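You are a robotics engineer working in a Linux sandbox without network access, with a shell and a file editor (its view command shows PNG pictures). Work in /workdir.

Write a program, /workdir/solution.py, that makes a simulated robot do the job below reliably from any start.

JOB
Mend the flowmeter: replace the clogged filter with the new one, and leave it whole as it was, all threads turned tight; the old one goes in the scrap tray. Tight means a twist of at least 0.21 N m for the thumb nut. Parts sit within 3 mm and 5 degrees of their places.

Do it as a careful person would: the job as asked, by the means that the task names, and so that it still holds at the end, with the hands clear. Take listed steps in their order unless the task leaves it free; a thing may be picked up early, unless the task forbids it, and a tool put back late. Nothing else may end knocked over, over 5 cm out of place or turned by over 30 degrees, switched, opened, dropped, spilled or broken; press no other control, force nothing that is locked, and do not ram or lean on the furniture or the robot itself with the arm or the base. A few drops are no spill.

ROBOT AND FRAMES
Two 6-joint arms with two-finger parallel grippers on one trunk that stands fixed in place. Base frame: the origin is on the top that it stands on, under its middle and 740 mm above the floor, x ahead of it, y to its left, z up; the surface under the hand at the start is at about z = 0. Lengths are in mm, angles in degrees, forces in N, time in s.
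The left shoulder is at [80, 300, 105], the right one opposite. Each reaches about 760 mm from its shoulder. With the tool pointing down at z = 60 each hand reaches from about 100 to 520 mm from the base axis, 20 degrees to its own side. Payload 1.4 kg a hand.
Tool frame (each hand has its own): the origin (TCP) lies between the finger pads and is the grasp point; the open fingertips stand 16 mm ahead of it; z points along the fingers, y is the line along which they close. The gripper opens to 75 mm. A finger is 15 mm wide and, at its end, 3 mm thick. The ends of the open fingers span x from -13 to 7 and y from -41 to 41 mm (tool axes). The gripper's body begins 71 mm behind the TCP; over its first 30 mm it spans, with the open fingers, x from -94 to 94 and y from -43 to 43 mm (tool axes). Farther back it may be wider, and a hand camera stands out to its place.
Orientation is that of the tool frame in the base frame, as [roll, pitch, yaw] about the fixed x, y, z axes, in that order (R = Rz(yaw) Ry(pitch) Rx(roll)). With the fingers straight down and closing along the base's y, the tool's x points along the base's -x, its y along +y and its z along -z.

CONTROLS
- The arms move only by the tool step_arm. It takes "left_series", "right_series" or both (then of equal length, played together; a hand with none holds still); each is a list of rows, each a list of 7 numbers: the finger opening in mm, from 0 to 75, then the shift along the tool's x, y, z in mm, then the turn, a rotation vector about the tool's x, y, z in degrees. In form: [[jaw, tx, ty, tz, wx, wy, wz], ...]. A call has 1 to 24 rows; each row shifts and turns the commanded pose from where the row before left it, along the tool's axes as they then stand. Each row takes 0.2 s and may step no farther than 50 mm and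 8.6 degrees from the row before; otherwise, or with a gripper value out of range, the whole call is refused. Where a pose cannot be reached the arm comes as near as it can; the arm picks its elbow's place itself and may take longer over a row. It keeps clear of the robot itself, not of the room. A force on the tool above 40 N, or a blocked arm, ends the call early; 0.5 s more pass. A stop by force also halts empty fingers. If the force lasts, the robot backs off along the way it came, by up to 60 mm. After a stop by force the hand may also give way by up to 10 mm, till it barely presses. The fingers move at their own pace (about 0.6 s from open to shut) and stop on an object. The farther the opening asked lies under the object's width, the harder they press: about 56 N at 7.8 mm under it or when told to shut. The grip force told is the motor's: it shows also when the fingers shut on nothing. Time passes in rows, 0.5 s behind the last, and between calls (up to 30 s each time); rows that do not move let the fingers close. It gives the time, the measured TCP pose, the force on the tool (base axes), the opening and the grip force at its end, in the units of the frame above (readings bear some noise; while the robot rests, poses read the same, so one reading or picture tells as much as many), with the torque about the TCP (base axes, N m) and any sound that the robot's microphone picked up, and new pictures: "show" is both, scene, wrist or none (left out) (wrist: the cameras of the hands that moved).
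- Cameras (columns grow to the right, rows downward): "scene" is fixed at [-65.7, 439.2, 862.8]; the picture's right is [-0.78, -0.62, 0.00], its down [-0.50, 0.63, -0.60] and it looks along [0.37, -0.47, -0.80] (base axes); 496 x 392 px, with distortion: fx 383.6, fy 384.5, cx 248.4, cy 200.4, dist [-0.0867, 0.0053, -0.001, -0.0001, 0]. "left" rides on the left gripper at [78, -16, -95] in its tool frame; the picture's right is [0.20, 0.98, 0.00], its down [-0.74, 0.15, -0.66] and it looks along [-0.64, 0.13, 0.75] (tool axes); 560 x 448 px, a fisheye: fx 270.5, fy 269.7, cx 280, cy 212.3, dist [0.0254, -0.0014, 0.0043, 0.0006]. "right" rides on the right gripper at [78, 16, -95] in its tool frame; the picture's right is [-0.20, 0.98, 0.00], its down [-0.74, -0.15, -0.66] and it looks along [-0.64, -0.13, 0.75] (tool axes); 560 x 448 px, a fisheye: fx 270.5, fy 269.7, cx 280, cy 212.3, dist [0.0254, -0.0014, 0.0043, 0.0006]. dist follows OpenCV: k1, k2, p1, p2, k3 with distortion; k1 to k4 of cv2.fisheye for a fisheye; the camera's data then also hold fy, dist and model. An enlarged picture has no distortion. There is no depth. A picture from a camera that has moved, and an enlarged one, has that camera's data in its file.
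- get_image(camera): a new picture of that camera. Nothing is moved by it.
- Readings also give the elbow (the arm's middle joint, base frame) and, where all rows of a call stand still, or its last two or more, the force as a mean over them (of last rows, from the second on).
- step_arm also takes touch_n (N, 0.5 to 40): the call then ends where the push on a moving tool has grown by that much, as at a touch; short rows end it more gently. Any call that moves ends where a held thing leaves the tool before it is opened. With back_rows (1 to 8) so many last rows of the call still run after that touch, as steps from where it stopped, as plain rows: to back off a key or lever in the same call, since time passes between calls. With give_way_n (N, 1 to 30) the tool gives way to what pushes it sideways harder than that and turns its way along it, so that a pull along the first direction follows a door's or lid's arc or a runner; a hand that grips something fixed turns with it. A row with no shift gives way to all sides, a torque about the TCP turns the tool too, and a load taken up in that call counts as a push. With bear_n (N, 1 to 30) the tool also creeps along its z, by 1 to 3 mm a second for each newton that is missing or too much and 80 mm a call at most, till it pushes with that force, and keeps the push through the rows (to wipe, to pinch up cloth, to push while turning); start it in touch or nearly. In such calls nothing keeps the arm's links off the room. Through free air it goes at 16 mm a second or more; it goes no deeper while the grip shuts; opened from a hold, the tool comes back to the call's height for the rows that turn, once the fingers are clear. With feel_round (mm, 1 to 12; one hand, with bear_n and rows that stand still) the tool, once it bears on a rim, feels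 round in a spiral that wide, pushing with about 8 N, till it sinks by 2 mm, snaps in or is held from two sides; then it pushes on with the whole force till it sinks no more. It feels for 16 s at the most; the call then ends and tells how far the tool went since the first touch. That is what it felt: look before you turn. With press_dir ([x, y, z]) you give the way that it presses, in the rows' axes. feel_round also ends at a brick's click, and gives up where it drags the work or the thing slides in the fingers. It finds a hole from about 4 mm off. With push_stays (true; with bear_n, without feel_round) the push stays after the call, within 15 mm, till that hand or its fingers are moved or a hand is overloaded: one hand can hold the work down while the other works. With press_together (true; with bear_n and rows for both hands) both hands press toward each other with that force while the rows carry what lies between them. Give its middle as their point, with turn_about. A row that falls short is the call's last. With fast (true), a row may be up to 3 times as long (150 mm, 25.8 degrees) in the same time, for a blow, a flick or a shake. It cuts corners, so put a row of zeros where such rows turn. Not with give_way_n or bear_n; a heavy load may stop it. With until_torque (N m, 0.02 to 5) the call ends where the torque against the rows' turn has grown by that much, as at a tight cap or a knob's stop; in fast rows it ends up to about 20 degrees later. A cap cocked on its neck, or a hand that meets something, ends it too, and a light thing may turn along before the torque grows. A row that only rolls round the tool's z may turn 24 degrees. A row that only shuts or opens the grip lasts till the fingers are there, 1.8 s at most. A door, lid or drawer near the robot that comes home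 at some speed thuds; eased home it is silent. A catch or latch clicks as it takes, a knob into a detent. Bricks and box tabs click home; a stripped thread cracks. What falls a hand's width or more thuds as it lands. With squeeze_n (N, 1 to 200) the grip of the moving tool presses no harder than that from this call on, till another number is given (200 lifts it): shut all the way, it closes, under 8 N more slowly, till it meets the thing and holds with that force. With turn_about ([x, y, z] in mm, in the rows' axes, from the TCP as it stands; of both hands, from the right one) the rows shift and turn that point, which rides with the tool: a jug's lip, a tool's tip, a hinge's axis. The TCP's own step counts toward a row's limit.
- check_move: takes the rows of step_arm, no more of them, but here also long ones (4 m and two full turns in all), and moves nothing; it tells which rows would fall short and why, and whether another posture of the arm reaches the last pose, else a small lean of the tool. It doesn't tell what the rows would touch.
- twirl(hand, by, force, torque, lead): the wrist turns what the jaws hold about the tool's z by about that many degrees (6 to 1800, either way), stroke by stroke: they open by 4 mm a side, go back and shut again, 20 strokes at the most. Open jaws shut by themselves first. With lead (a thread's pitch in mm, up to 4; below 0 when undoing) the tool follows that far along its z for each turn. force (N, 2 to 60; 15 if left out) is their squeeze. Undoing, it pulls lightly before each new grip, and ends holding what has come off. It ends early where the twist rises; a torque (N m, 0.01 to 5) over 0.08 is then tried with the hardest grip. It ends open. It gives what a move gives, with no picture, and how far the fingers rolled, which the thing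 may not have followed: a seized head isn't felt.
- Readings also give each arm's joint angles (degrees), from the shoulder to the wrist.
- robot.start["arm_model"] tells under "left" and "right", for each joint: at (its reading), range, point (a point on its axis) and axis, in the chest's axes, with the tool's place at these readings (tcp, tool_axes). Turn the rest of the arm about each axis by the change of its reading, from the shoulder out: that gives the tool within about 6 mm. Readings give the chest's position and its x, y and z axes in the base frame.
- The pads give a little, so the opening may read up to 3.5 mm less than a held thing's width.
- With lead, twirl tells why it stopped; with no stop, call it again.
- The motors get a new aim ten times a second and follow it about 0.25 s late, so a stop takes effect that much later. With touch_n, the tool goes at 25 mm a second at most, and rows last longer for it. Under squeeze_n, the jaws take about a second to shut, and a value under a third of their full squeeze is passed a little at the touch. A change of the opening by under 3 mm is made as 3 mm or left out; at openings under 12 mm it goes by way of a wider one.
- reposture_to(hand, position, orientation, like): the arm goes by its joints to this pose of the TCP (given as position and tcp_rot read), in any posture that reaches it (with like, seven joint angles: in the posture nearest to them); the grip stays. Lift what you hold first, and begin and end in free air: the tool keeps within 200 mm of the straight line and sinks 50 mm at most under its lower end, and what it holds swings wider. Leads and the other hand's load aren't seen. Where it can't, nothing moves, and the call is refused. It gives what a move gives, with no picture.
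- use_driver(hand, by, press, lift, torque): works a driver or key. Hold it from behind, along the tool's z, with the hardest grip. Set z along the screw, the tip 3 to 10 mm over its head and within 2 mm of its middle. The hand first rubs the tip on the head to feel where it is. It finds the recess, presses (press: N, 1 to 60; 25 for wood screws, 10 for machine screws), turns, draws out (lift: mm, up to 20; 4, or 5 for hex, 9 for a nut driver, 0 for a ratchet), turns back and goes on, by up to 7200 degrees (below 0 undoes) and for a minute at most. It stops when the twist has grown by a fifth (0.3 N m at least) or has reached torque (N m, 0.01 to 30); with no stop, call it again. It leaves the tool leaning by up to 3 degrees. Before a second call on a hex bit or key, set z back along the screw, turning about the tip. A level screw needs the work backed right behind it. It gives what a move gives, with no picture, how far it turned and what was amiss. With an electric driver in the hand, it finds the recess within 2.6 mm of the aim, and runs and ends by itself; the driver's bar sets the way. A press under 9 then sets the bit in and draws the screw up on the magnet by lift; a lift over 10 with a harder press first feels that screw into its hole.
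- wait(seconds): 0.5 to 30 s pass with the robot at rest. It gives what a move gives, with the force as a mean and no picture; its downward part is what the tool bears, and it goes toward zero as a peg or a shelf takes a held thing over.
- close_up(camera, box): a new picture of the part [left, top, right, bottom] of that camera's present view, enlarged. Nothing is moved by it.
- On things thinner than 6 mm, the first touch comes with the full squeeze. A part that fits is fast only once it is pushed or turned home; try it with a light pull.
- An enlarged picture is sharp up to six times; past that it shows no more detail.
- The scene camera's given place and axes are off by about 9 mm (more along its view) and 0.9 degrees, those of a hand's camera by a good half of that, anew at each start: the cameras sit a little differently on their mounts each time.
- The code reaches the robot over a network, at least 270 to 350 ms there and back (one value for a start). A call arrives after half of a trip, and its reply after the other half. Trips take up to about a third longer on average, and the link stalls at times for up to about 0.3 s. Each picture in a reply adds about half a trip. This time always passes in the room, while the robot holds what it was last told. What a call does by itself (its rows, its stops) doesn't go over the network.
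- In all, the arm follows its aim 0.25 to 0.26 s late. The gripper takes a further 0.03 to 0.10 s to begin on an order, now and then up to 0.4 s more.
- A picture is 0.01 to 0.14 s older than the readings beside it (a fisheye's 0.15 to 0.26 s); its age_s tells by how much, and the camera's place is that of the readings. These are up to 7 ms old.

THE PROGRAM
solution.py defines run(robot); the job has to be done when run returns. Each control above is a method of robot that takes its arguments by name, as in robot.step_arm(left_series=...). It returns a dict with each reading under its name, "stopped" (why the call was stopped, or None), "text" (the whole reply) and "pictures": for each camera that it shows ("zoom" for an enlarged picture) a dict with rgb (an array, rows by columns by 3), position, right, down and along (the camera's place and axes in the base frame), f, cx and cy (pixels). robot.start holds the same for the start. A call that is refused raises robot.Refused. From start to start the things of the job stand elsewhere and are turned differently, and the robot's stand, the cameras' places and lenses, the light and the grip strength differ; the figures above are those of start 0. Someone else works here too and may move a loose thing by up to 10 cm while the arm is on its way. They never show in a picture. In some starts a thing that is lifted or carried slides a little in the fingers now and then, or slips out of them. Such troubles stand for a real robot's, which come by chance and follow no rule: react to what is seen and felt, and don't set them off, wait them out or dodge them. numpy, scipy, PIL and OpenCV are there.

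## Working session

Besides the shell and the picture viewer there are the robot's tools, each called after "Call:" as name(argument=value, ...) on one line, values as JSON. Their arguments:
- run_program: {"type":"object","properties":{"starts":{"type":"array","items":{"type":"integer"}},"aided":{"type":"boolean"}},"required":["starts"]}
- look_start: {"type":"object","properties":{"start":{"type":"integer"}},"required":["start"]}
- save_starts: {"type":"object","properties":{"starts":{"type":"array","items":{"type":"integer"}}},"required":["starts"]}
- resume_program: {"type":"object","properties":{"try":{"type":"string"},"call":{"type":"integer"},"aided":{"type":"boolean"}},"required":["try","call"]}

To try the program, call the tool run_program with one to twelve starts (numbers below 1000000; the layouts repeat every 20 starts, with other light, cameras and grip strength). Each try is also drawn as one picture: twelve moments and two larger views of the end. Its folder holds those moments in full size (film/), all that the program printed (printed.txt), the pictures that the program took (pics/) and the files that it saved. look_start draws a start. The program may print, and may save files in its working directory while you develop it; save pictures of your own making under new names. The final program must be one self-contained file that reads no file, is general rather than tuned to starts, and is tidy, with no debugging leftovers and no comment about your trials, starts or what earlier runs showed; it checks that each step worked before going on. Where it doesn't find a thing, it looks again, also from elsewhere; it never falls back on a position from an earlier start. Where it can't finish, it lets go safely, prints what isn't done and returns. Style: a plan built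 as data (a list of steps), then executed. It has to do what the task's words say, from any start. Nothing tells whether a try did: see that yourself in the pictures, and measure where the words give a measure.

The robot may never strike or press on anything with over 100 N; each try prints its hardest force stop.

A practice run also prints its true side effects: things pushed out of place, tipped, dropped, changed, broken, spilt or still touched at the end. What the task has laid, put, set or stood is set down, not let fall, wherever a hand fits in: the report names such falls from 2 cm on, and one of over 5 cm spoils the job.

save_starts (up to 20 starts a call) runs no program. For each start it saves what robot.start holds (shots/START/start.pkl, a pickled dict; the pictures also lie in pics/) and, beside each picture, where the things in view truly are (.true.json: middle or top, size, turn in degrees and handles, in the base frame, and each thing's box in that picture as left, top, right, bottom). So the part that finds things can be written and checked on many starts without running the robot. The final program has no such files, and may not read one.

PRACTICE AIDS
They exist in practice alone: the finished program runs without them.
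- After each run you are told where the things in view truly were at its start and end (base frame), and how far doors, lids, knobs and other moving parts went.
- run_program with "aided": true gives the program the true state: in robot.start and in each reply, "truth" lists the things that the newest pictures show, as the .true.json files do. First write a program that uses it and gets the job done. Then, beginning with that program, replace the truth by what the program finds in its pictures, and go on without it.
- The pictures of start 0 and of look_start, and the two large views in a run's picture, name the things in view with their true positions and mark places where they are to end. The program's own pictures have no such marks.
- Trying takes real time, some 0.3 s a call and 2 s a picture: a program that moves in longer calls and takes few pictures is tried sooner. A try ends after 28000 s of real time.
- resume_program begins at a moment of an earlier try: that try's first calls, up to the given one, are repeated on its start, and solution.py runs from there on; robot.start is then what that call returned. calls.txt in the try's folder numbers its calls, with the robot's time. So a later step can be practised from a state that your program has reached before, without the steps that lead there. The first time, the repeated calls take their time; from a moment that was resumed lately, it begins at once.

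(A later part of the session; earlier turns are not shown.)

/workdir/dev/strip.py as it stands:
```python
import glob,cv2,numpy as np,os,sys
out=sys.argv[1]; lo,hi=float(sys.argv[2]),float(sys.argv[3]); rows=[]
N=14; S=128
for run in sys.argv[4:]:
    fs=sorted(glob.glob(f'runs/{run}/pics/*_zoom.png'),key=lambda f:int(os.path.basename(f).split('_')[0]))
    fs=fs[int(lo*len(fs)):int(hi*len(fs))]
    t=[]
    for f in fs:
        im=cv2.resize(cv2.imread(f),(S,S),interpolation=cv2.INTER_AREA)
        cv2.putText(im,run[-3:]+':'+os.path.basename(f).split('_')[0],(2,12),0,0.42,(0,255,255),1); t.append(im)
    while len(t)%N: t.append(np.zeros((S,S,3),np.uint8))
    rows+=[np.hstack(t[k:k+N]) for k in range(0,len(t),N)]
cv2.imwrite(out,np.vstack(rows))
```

View /workdir/view/s2.png

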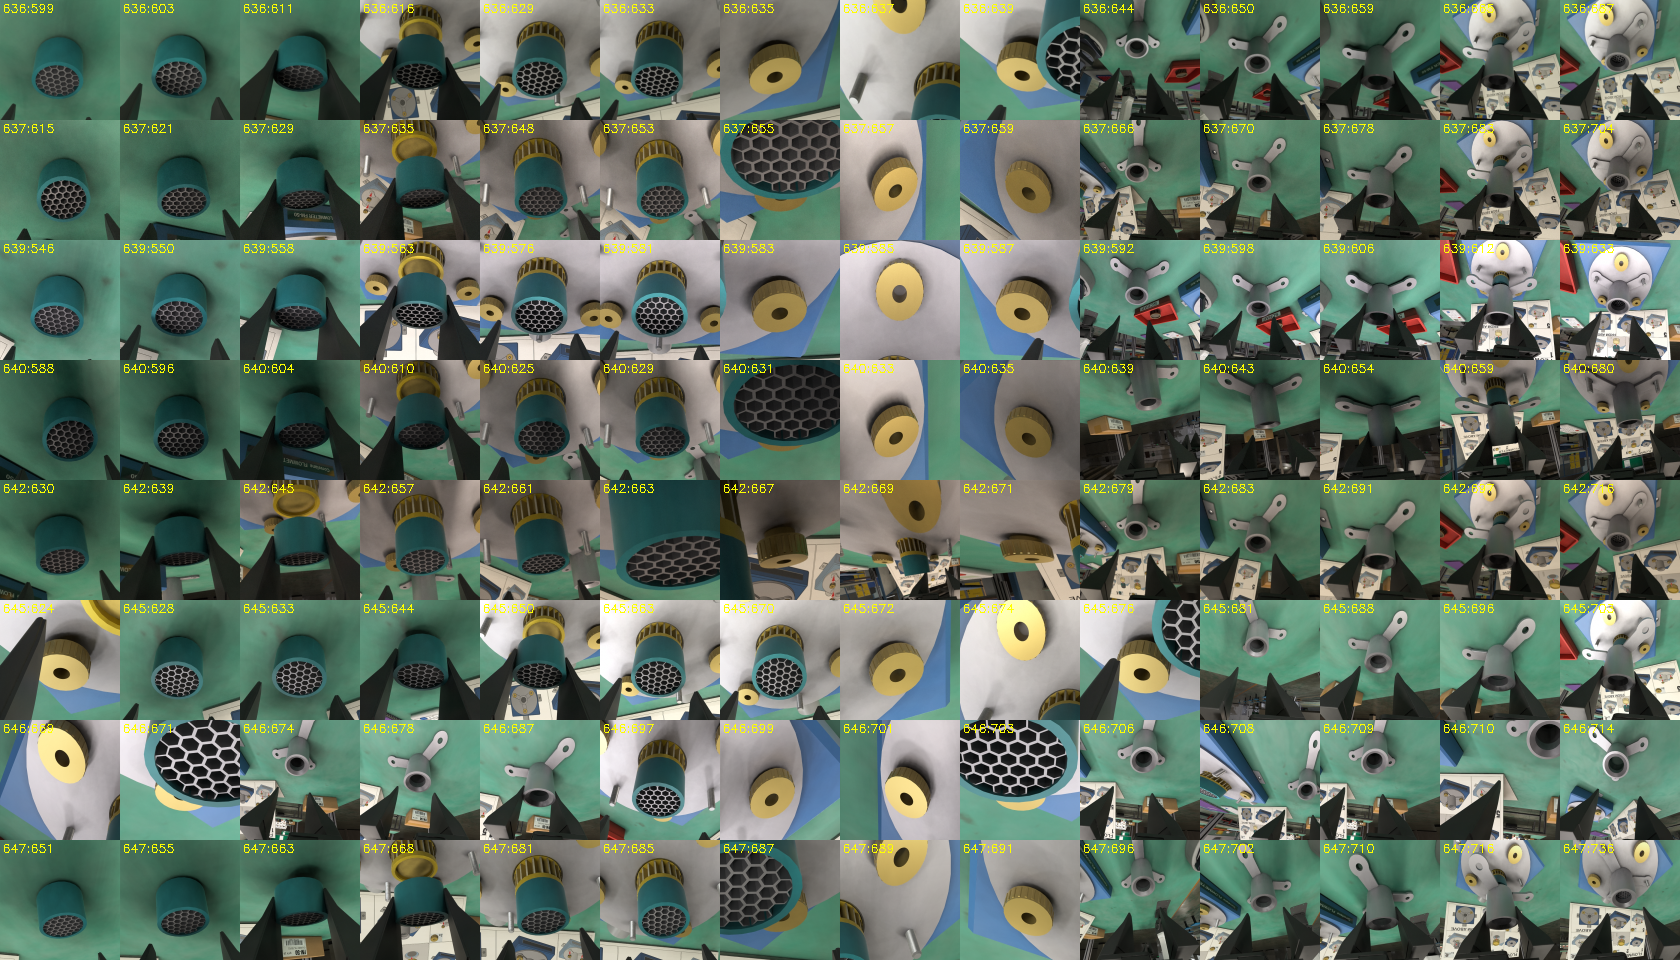

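```bash
cd /workdir && ls -la runs/053_start450 | head -20; tail -5 runs/053_start450/calls.txt; echo; tail -25 runs/053_start450/printed.txt | cut -c1-200; echo; cat dev/sol_go.py; ls -la runs/053_start45*/fits.pkl
```

```text
total 275736
drwxr-xr-x   4 agent agent      4096 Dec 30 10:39 .
drwxr-xr-x 214 agent agent     12288 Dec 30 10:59 ..
-rw-r--r--   1 agent agent     62008 Jan  1  1970 calls.txt
drwxr-xr-x   2 agent agent      4096 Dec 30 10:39 film
-rw-r--r--   1 agent agent   1556728 Jan  1  1970 film.png
-rw-r--r--   1 agent agent 137426568 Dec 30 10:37 fits.pkl
drwxr-xr-x   2 agent agent    102400 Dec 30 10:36 pics
-rw-r--r--   1 agent agent       630 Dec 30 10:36 printed.txt
-rw-r--r--   1 agent agent       163 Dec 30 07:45 solution.py
-rw-r--r--   1 agent agent  10515891 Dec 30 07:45 state_0.pkl
-rw-r--r--   1 agent agent   8427635 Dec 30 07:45 state_12.pkl
-rw-r--r--   1 agent agent  11699262 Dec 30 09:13 state_1396.pkl
-rw-r--r--   1 agent agent  11699158 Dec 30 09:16 state_1505.pkl
-rw-r--r--   1 agent agent  10064222 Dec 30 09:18 state_1569.pkl
-rw-r--r--   1 agent agent   8429048 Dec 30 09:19 state_1624.pkl
-rw-r--r--   1 agent agent   8429046 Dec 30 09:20 state_1673.pkl
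-rw-r--r--   1 agent agent  11698341 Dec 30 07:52 state_182.pkl
-rw-r--r--   1 agent agent  11698509 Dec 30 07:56 state_295.pkl
-rw-r--r--   1 agent agent   8427415 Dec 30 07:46 state_35.pkl
2762 7948.0 s step_arm
2763 7949.1 s reposture_to
2764 7950.2 s step_arm
2765 7950.6 s check_move
2766 7955.0 s step_arm

Trouble: the inlet nozzle slipped from the fingers
Trouble: the inlet nozzle slipped from the fingers
Trouble: the inlet nozzle is not to be seen
Trouble: the inlet nozzle is not to be seen
Trouble: the inlet nozzle is not to be seen
Trouble: the inlet nozzle is not to be seen
Trouble: the thumb nut 1 slipped from the fingers
Trouble: the inlet nozzle is not to be seen
Trouble: the inlet nozzle is no longer where it was
Trouble: the inlet nozzle is not to be seen
Trouble: the inlet nozzle is not to be seen
Trouble: the inlet nozzle is not to be seen
Trouble: the inlet nozzle is not to be seen
NOT DONE fit the inlet nozzle

import sys; sys.path.insert(0,'/workdir/dev')
from w import *
def run(robot): go(robot)
-rw-r--r-- 1 agent agent 137426568 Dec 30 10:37 runs/053_start450/fits.pkl
-rw-r--r-- 1 agent agent  52816417 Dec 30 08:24 runs/053_start452/fits.pkl
-rw-r--r-- 1 agent agent  39862349 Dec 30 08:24 runs/053_start454/fits.pkl
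-rw-r--r-- 1 agent agent  75601529 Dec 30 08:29 runs/053_start456/fits.pkl
-rw-r--r-- 1 agent agent  55915242 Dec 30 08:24 runs/053_start459/fits.pkl
```

Call:
run_program(starts=[648,649,650,651,652,653,654,655,656,657,658,659], aided=false)

```text
start 648: the program ran to its end; ended at 1745 s after 941 calls; force stops 0; side effects: none; picture: runs/055_start648/film.png
truly, at the start (base frame, mm): new filter middle [402.0, 216.0, 14.0], turned 87.0 degrees; flow straightener middle [360.0, 50.0, 91.0], turned -90.0 degrees; inlet nozzle middle [377.0, 50.0, 93.0], turned -90.0 degrees; thumb nut middle [428.0, 50.0, 70.0], turned -90.0 degrees; thumb nut middle [326.0, 109.0, 70.0], turned -90.0 degrees; thumb nut middle [326.0, -9.0, 70.0], turned -90.0 degrees; scrap top [350.0, -247.0, 4.0], turned -86.0 degrees; scrap tray middle [350.0, -247.0, 20.0], turned -86.0 degrees; calculator middle [690.0, -290.0, 10.0], turned -84.0 degrees; notebook middle [640.0, -480.0, 7.0], turned -104.0 degrees; carton middle [680.0, 520.0, 40.0], turned -85.0 degrees; leaflet middle [667.0, 30.0, 133.0], turned -93.0 degrees
truly, at the end (base frame, mm): flow straightener middle [360.0, 50.0, 91.0], turned -90.0 degrees; inlet nozzle middle [377.0, 50.0, 93.0], turned -90.0 degrees; thumb nut middle [428.0, 50.0, 70.0], turned -113.0 degrees; thumb nut middle [326.0, 109.0, 70.0], turned 55.0 degrees; thumb nut middle [326.0, -9.0, 70.0], turned -167.0 degrees; clogged filter middle [352.0, -247.0, 18.0], turned -128.0 degrees; scrap top [350.0, -247.0, 4.0], turned -86.0 degrees; scrap tray middle [350.0, -247.0, 20.0], turned -86.0 degrees
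The flowmeter is mended.

start 649: the program ran to its end; ended at 1845 s after 986 calls; force stops 0; side effects: none; picture: runs/055_start649/film.png
truly, at the start (base frame, mm): new filter middle [215.0, 125.0, 14.0], turned 53.0 degrees; flow straightener middle [360.0, 0.0, 91.0], turned -90.0 degrees; inlet nozzle middle [377.0, 0.0, 93.0], turned -90.0 degrees; thumb nut middle [428.0, 0.0, 70.0], turned -90.0 degrees; thumb nut middle [326.0, 59.0, 70.0], turned -90.0 degrees; thumb nut middle [326.0, -59.0, 70.0], turned -90.0 degrees; scrap top [347.0, -224.0, 4.0], turned -97.0 degrees; scrap tray middle [347.0, -224.0, 20.0], turned -97.0 degrees; calculator middle [690.0, -340.0, 10.0], turned -84.0 degrees; carton middle [680.0, 470.0, 40.0], turned -85.0 degrees; leaflet middle [642.0, -33.0, 133.0], turned -93.0 degrees; notebook middle [640.0, -530.0, 7.0], turned -104.0 degrees
truly, at the end (base frame, mm): flow straightener middle [360.0, 0.0, 91.0], turned -91.0 degrees; inlet nozzle middle [377.0, 0.0, 93.0], turned -90.0 degrees; thumb nut middle [428.0, 0.0, 70.0], turned -138.0 degrees; thumb nut middle [326.0, 59.0, 70.0], turned -169.0 degrees; thumb nut middle [326.0, -59.0, 70.0], turned 33.0 degrees; clogged filter middle [346.0, -226.0, 18.0], turned -121.0 degrees; scrap top [347.0, -224.0, 4.0], turned -97.0 degrees; scrap tray middle [347.0, -224.0, 20.0], turned -97.0 degrees
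The flowmeter is mended.

start 650: the program ran to its end; ended at 1707 s after 989 calls; force stops 0; side effects: none; picture: runs/055_start650/film.png
truly, at the start (base frame, mm): new filter middle [264.0, 364.0, 14.0], turned 163.0 degrees; flow straightener middle [260.0, 150.0, 91.0], turned -90.0 degrees; inlet nozzle middle [277.0, 150.0, 93.0], turned -90.0 degrees; thumb nut middle [328.0, 150.0, 70.0], turned -90.0 degrees; thumb nut middle [226.0, 209.0, 70.0], turned -90.0 degrees; thumb nut middle [226.0, 91.0, 70.0], turned -90.0 degrees; scrap top [265.0, -160.0, 4.0], turned -92.0 degrees; notebook middle [540.0, -380.0, 7.0], turned -104.0 degrees; scrap tray middle [265.0, -160.0, 20.0], turned -92.0 degrees; leaflet middle [561.0, 113.0, 133.0], turned -96.0 degrees; calculator middle [590.0, -190.0, 10.0], turned -84.0 degrees; carton middle [580.0, 620.0, 40.0], turned -85.0 degrees
truly, at the end (base frame, mm): flow straightener middle [260.0, 149.0, 91.0], turned -89.0 degrees; inlet nozzle middle [276.0, 149.0, 93.0], turned -90.0 degrees; thumb nut middle [328.0, 150.0, 70.0], turned 99.0 degrees; thumb nut middle [226.0, 209.0, 70.0], turned -43.0 degrees; thumb nut middle [226.0, 91.0, 70.0], turned 163.0 degrees; clogged filter middle [266.0, -161.0, 18.0], turned -119.0 degrees; scrap tray middle [265.0, -160.0, 20.0], turned -92.0 degrees; notebook middle [540.0, -380.0, 7.0], turned -104.0 degrees; carton middle [580.0, 620.0, 40.0], turned -85.0 degrees
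The flowmeter is mended.

start 651: the program ran to its end; ended at 1720 s after 1007 calls; force stops 0; side effects: none; picture: runs/055_start651/film.png
truly, at the start (base frame, mm): new filter middle [194.0, 522.0, 14.0], turned 78.0 degrees; flow straightener middle [259.0, 250.0, 91.0], turned -89.0 degrees; inlet nozzle middle [276.0, 250.0, 93.0], turned -90.0 degrees; thumb nut middle [328.0, 250.0, 70.0], turned -90.0 degrees; thumb nut middle [226.0, 309.0, 70.0], turned -90.0 degrees; thumb nut middle [226.0, 191.0, 70.0], turned -90.0 degrees; leaflet middle [505.0, 349.0, 133.0], turned -98.0 degrees; notebook middle [540.0, -280.0, 7.0], turned -104.0 degrees; calculator middle [590.0, -90.0, 10.0], turned -84.0 degrees; scrap tray middle [171.0, -30.0, 20.0], turned -126.0 degrees
truly, at the end (base frame, mm): flow straightener middle [259.0, 251.0, 91.0], turned -88.0 degrees; inlet nozzle middle [276.0, 250.0, 93.0], turned -90.0 degrees; thumb nut middle [226.0, 309.0, 70.0], turned -101.0 degrees; thumb nut middle [226.0, 191.0, 70.0], turned -106.0 degrees; clogged filter middle [174.0, -37.0, 18.0], turned -147.0 degrees; scrap top [171.0, -30.0, 4.0], turned -126.0 degrees; leaflet middle [505.0, 349.0, 133.0], turned -98.0 degrees
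The flowmeter is mended.

start 652: the program ran to its end; ended at 1900 s after 1041 calls; force stops 0; side effects: none; picture: runs/055_start652/film.png
truly, at the start (base frame, mm): new filter middle [203.0, 227.0, 14.0], turned 29.0 degrees; flow straightener middle [360.0, 250.0, 91.0], turned -90.0 degrees; inlet nozzle middle [377.0, 250.0, 93.0], turned -90.0 degrees; thumb nut middle [428.0, 250.0, 70.0], turned -90.0 degrees; thumb nut middle [326.0, 309.0, 70.0], turned -90.0 degrees; thumb nut middle [326.0, 191.0, 70.0], turned -90.0 degrees; scrap top [223.0, 60.0, 4.0], turned -91.0 degrees; leaflet middle [625.0, 300.0, 133.0], turned -84.0 degrees; notebook middle [640.0, -280.0, 7.0], turned -104.0 degrees; scrap tray middle [223.0, 60.0, 20.0], turned -91.0 degrees; calculator middle [690.0, -90.0, 10.0], turned -84.0 degrees
truly, at the end (base frame, mm): flow straightener middle [359.0, 249.0, 91.0], turned -86.0 degrees; inlet nozzle middle [376.0, 249.0, 93.0], turned -90.0 degrees; thumb nut middle [428.0, 250.0, 70.0], turned -42.0 degrees; thumb nut middle [326.0, 309.0, 70.0], turned 81.0 degrees; thumb nut middle [326.0, 191.0, 70.0], turned -150.0 degrees
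Trouble: the flow straightener slipped from the fingers
Trouble: the inlet nozzle slipped from the fingers
Trouble: the inlet nozzle slipped from the fingers
The flowmeter is mended.

start 653: the program ran to its end; ended at 1957 s after 1034 calls; force stops 0; side effects: none; picture: runs/055_start653/film.png
truly, at the start (base frame, mm): new filter middle [229.0, 167.0, 14.0], turned 123.0 degrees; flow straightener middle [360.0, 0.0, 91.0], turned -90.0 degrees; inlet nozzle middle [377.0, 0.0, 93.0], turned -90.0 degrees; thumb nut middle [428.0, 0.0, 70.0], turned -90.0 degrees; thumb nut middle [326.0, 59.0, 70.0], turned -90.0 degrees; thumb nut middle [326.0, -59.0, 70.0], turned -90.0 degrees; scrap top [398.0, -270.0, 4.0], turned -94.0 degrees; scrap tray middle [398.0, -270.0, 20.0], turned -94.0 degrees; calculator middle [690.0, -340.0, 10.0], turned -84.0 degrees; carton middle [680.0, 470.0, 40.0], turned -85.0 degrees; leaflet middle [667.0, 78.0, 133.0], turned -88.0 degrees; notebook middle [640.0, -530.0, 7.0], turned -104.0 degrees
truly, at the end (base frame, mm): flow straightener middle [360.0, -1.0, 91.0], turned -90.0 degrees; inlet nozzle middle [377.0, 0.0, 93.0], turned -90.0 degrees; thumb nut middle [428.0, 0.0, 70.0], turned 38.0 degrees; thumb nut middle [326.0, 59.0, 70.0], turned 174.0 degrees; thumb nut middle [326.0, -59.0, 70.0], turned -146.0 degrees; clogged filter middle [398.0, -273.0, 18.0], turned -129.0 degrees; scrap top [398.0, -270.0, 4.0], turned -94.0 degrees; scrap tray middle [398.0, -270.0, 20.0], turned -94.0 degrees
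The flowmeter is mended.

start 654: the program ran to its end; ended at 1644 s after 919 calls; force stops 0; side effects: none; picture: runs/055_start654/film.png
truly, at the start (base frame, mm): new filter middle [269.0, 446.0, 14.0], turned -163.0 degrees; flow straightener middle [310.0, 250.0, 91.0], turned -90.0 degrees; inlet nozzle middle [327.0, 249.0, 93.0], turned -91.0 degrees; thumb nut middle [378.0, 250.0, 70.0], turned -90.0 degrees; thumb nut middle [276.0, 309.0, 70.0], turned -90.0 degrees; thumb nut middle [276.0, 191.0, 70.0], turned -90.0 degrees; scrap top [330.0, -69.0, 4.0], turned -59.0 degrees; leaflet middle [544.0, 270.0, 133.0], turned -91.0 degrees; notebook middle [590.0, -280.0, 7.0], turned -104.0 degrees; scrap tray middle [330.0, -69.0, 20.0], turned -59.0 degrees; calculator middle [640.0, -90.0, 10.0], turned -84.0 degrees
truly, at the end (base frame, mm): flow straightener middle [310.0, 250.0, 91.0], turned -87.0 degrees; inlet nozzle middle [327.0, 251.0, 93.0], turned -90.0 degrees; thumb nut middle [378.0, 250.0, 70.0], turned 106.0 degrees; thumb nut middle [276.0, 309.0, 70.0], turned -150.0 degrees; thumb nut middle [276.0, 191.0, 70.0], turned 88.0 degrees; leaflet middle [544.0, 270.0, 133.0], turned -91.0 degrees
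The flowmeter is mended.

start 655: the program ran to its end; ended at 1791 s after 1037 calls; force stops 0; side effects: none; picture: runs/055_start655/film.png
truly, at the start (base frame, mm): new filter middle [143.0, 200.0, 14.0], turned 146.0 degrees; flow straightener middle [310.0, 200.0, 91.0], turned -90.0 degrees; inlet nozzle middle [327.0, 200.0, 93.0], turned -90.0 degrees; thumb nut middle [378.0, 200.0, 70.0], turned -90.0 degrees; thumb nut middle [276.0, 259.0, 70.0], turned -90.0 degrees; thumb nut middle [276.0, 141.0, 70.0], turned -90.0 degrees; scrap top [192.0, -45.0, 4.0], turned -63.0 degrees; leaflet middle [626.0, 315.0, 133.0], turned -88.0 degrees; notebook middle [590.0, -330.0, 7.0], turned -104.0 degrees; calculator middle [640.0, -140.0, 10.0], turned -84.0 degrees; scrap tray middle [192.0, -45.0, 20.0], turned -63.0 degrees; carton middle [630.0, 670.0, 40.0], turned -85.0 degrees
truly, at the end (base frame, mm): flow straightener middle [310.0, 200.0, 91.0], turned -90.0 degrees; inlet nozzle middle [327.0, 199.0, 93.0], turned -90.0 degrees; thumb nut middle [378.0, 200.0, 70.0], turned 106.0 degrees; thumb nut middle [276.0, 259.0, 70.0], turned -138.0 degrees; thumb nut middle [276.0, 141.0, 70.0], turned -149.0 degrees; clogged filter middle [190.0, -45.0, 18.0], turned -138.0 degrees; scrap top [192.0, -45.0, 4.0], turned -63.0 degrees
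The flowmeter is mended.

start 656: the program ran to its end; ended at 901 s after 457 calls; force stops 0; side effects: none; picture: runs/055_start656/film.png
truly, at the start (base frame, mm): new filter middle [299.0, 312.0, 14.0], turned -57.0 degrees; flow straightener middle [360.0, 100.0, 91.0], turned -90.0 degrees; inlet nozzle middle [377.0, 100.0, 93.0], turned -90.0 degrees; thumb nut middle [428.0, 100.0, 70.0], turned -90.0 degrees; thumb nut middle [326.0, 159.0, 70.0], turned -90.0 degrees; thumb nut middle [326.0, 41.0, 70.0], turned -90.0 degrees; scrap top [360.0, -210.0, 4.0], turned -88.0 degrees; scrap tray middle [360.0, -210.0, 20.0], turned -88.0 degrees; notebook middle [640.0, -430.0, 7.0], turned -104.0 degrees; leaflet middle [637.0, 97.0, 133.0], turned -82.0 degrees; calculator middle [690.0, -240.0, 10.0], turned -84.0 degrees; carton middle [680.0, 570.0, 40.0], turned -85.0 degrees
truly, at the end (base frame, mm): 
Trouble: the thumb nut 3 slipped from the fingers
Trouble: neither hand can get there
Trouble: neither hand can get there
Trouble: neither hand can get there
Trouble: neither hand can get there
Trouble: neither hand can get there
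Not done: take off thumb nut 3; take off the inlet nozzle; take off the flow straightener; put the clogged filter in the scrap tray; fit the new filter; fit the flow straightener; fit the inlet nozzle; screw thumb nut 1 on tight; screw thumb nut 2 on tight; screw thumb nut 3 on tight; take the hand away

start 657: the program ran to its end; ended at 1666 s after 857 calls; force stops 0; side effects: none; picture: runs/055_start657/film.png
truly, at the start (base frame, mm): new filter middle [161.0, 124.0, 14.0], turned -47.0 degrees; flow straightener middle [360.0, 100.0, 91.0], turned -90.0 degrees; inlet nozzle middle [377.0, 100.0, 93.0], turned -90.0 degrees; thumb nut middle [428.0, 100.0, 70.0], turned -90.0 degrees; thumb nut middle [326.0, 159.0, 70.0], turned -90.0 degrees; thumb nut middle [326.0, 41.0, 70.0], turned -90.0 degrees; scrap top [347.0, -261.0, 4.0], turned -106.0 degrees; scrap tray middle [347.0, -261.0, 20.0], turned -106.0 degrees; notebook middle [640.0, -430.0, 7.0], turned -104.0 degrees; leaflet middle [592.0, 62.0, 133.0], turned -82.0 degrees; calculator middle [690.0, -240.0, 10.0], turned -84.0 degrees; carton middle [680.0, 570.0, 40.0], turned -85.0 degrees
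truly, at the end (base frame, mm): flow straightener middle [360.0, 100.0, 91.0], turned -90.0 degrees; inlet nozzle middle [377.0, 100.0, 93.0], turned -90.0 degrees; thumb nut middle [428.0, 100.0, 70.0], turned 102.0 degrees; thumb nut middle [326.0, 159.0, 70.0], turned 81.0 degrees; thumb nut middle [326.0, 41.0, 70.0], turned -152.0 degrees; clogged filter middle [349.0, -262.0, 18.0], turned -136.0 degrees; scrap top [347.0, -261.0, 4.0], turned -106.0 degrees; scrap tray middle [347.0, -261.0, 20.0], turned -106.0 degrees
The flowmeter is mended.

start 658: the program ran to its end; ended at 1986 s after 1111 calls; force stops 0; side effects: none; picture: runs/055_start658/film.png
truly, at the start (base frame, mm): new filter middle [235.0, 279.0, 14.0], turned -5.0 degrees; flow straightener middle [310.0, 100.0, 91.0], turned -90.0 degrees; inlet nozzle middle [327.0, 100.0, 93.0], turned -90.0 degrees; thumb nut middle [378.0, 100.0, 70.0], turned -90.0 degrees; thumb nut middle [276.0, 159.0, 70.0], turned -90.0 degrees; thumb nut middle [276.0, 41.0, 70.0], turned -90.0 degrees; scrap top [305.0, -205.0, 4.0], turned -95.0 degrees; scrap tray middle [305.0, -205.0, 20.0], turned -95.0 degrees; leaflet middle [560.0, 126.0, 133.0], turned -76.0 degrees; notebook middle [590.0, -430.0, 7.0], turned -104.0 degrees; calculator middle [640.0, -240.0, 10.0], turned -84.0 degrees; carton middle [630.0, 570.0, 40.0], turned -85.0 degrees
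truly, at the end (base frame, mm): flow straightener middle [309.0, 100.0, 91.0], turned -88.0 degrees; inlet nozzle middle [326.0, 99.0, 93.0], turned -90.0 degrees; thumb nut middle [378.0, 100.0, 70.0], turned 111.0 degrees; thumb nut middle [276.0, 159.0, 70.0], turned 43.0 degrees; thumb nut middle [276.0, 41.0, 70.0], turned 20.0 degrees; clogged filter middle [307.0, -206.0, 18.0], turned -127.0 degrees; scrap tray middle [305.0, -205.0, 20.0], turned -95.0 degrees
Trouble: the thumb nut 3 slipped from the fingers
The flowmeter is mended.

start 659: the program ran to its end; ended at 1603 s after 867 calls; force stops 0; side effects: none; picture: runs/055_start659/film.png
truly, at the start (base frame, mm): new filter middle [286.0, 503.0, 14.0], turned -43.0 degrees; flow straightener middle [360.0, 250.0, 91.0], turned -90.0 degrees; inlet nozzle middle [377.0, 250.0, 93.0], turned -90.0 degrees; thumb nut middle [428.0, 250.0, 70.0], turned -90.0 degrees; thumb nut middle [326.0, 309.0, 70.0], turned -90.0 degrees; thumb nut middle [326.0, 191.0, 70.0], turned -90.0 degrees; scrap top [313.0, 31.0, 4.0], turned -106.0 degrees; leaflet middle [609.0, 302.0, 133.0], turned -81.0 degrees; notebook middle [640.0, -280.0, 7.0], turned -104.0 degrees; scrap tray middle [313.0, 31.0, 20.0], turned -106.0 degrees; calculator middle [690.0, -90.0, 10.0], turned -84.0 degrees
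truly, at the end (base frame, mm): flow straightener middle [359.0, 250.0, 91.0], turned -89.0 degrees; inlet nozzle middle [376.0, 250.0, 93.0], turned -90.0 degrees; thumb nut middle [428.0, 250.0, 70.0], turned 110.0 degrees; thumb nut middle [326.0, 309.0, 70.0], turned 153.0 degrees; thumb nut middle [326.0, 191.0, 70.0], turned -176.0 degrees; clogged filter middle [312.0, 32.0, 18.0], turned -127.0 degrees; scrap top [313.0, 31.0, 4.0], turned -106.0 degrees
The flowmeter is mended.
```

```bash
cd /workdir && ls runs/055_start656/pics/*.png | sed 's/.*\///' | sort -n | tail -45 | tr '\n' ' '; echo; python3 dev/strip.py view/s1.png 0.6 1 055_start656; tail -110 runs/055_start656/calls.txt | awk '{printf "%s:%s:%s ", $1,$2,$4}' | cut -c1-3000
```

```text
315_zoom.png 316_left.png 317_zoom.png 318_zoom.png 323_left.png 324_zoom.png 325_left.png 326_zoom.png 327_zoom.png 331_left.png 332_zoom.png 337_left.png 338_zoom.png 339_left.png 340_zoom.png 344_left.png 345_zoom.png 349_scene.png 356_left.png 357_zoom.png 365_zoom.png 370_zoom.png 384_zoom.png 392_zoom.png 397_right.png 401_right.png 405_right.png 408_right.png 418_zoom.png 419_zoom.png 424_zoom.png 430_scene.png 434_right.png 444_zoom.png 445_zoom.png 450_zoom.png 455_scene.png 466_zoom.png 467_zoom.png 472_zoom.png 477_scene.png 488_zoom.png 489_zoom.png 494_zoom.png 499_scene.png 
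348:741.7:step_arm 349:743.1:wait 350:743.5:get_image 351:747.9:step_arm 352:749.3:wait 353:749.7:get_image 354:755.8:step_arm 355:757.0:step_arm 356:758.4:wait 357:758.8:get_image 358:762.8:step_arm 359:764.2:wait 360:764.5:get_image 361:765.1:check_move 362:765.4:check_move 363:767.0:step_arm 364:768.0:reposture_to 365:769.1:step_arm 366:770.0:check_move 367:770.5:check_move 368:774.3:step_arm 369:775.7:wait 370:776.1:close_up 371:776.8:close_up 372:778.0:check_move 373:778.3:check_move 374:779.6:step_arm 375:781.0:wait 376:781.4:close_up 377:782.4:check_move 378:783.8:step_arm 379:789.4:step_arm 380:791.5:step_arm 381:791.8:get_image 382:792.4:check_move 383:797.6:step_arm 384:799.2:wait 385:799.5:get_image 386:800.0:check_move 387:800.4:check_move 388:801.9:step_arm 389:802.9:reposture_to 390:804.0:step_arm 391:804.8:check_move 392:805.2:check_move 393:808.1:step_arm 394:809.6:wait 395:810.0:close_up 396:810.7:close_up 397:812.0:check_move 398:812.3:check_move 399:813.6:step_arm 400:815.0:wait 401:815.4:close_up 402:816.5:check_move 403:817.9:step_arm 404:823.6:step_arm 405:825.8:step_arm 406:826.1:get_image 407:826.6:check_move 408:827.0:check_move 409:828.5:step_arm 410:829.5:reposture_to 411:830.5:step_arm 412:831.4:check_move 413:831.8:check_move 414:837.5:step_arm 415:841.2:step_arm 416:842.6:wait 417:842.9:close_up 418:843.6:close_up 419:844.9:check_move 420:845.3:check_move 421:846.6:step_arm 422:848.0:wait 423:848.4:close_up 424:849.3:check_move 425:851.0:step_arm 426:856.9:step_arm 427:860.3:step_arm 428:860.7:get_image 429:861.4:check_move 430:861.8:check_move 431:863.2:step_arm 432:864.3:reposture_to 433:865.3:step_arm 434:866.3:check_move 435:866.7:check_move 436:872.4:step_arm 437:876.0:step_arm 438:877.5:wait 439:877.8:close_up 440:878.5:close_up 441:879.7:check_move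 442:880.1:check_move 443:881.3:step_arm 444:882.7:wait 445:883.0:close_up 446:884.0:check_move 447:885.6:step_arm 448:891.4:step_arm 449:894.8:step_arm 450:895.1:get_image 451:895.7:check_move 452:896.1:check_move 453:897.5:step_arm 454:898.5:reposture_to 455:899.6:step_arm 456:899.9:check_move 457:901.4:step_arm 
```

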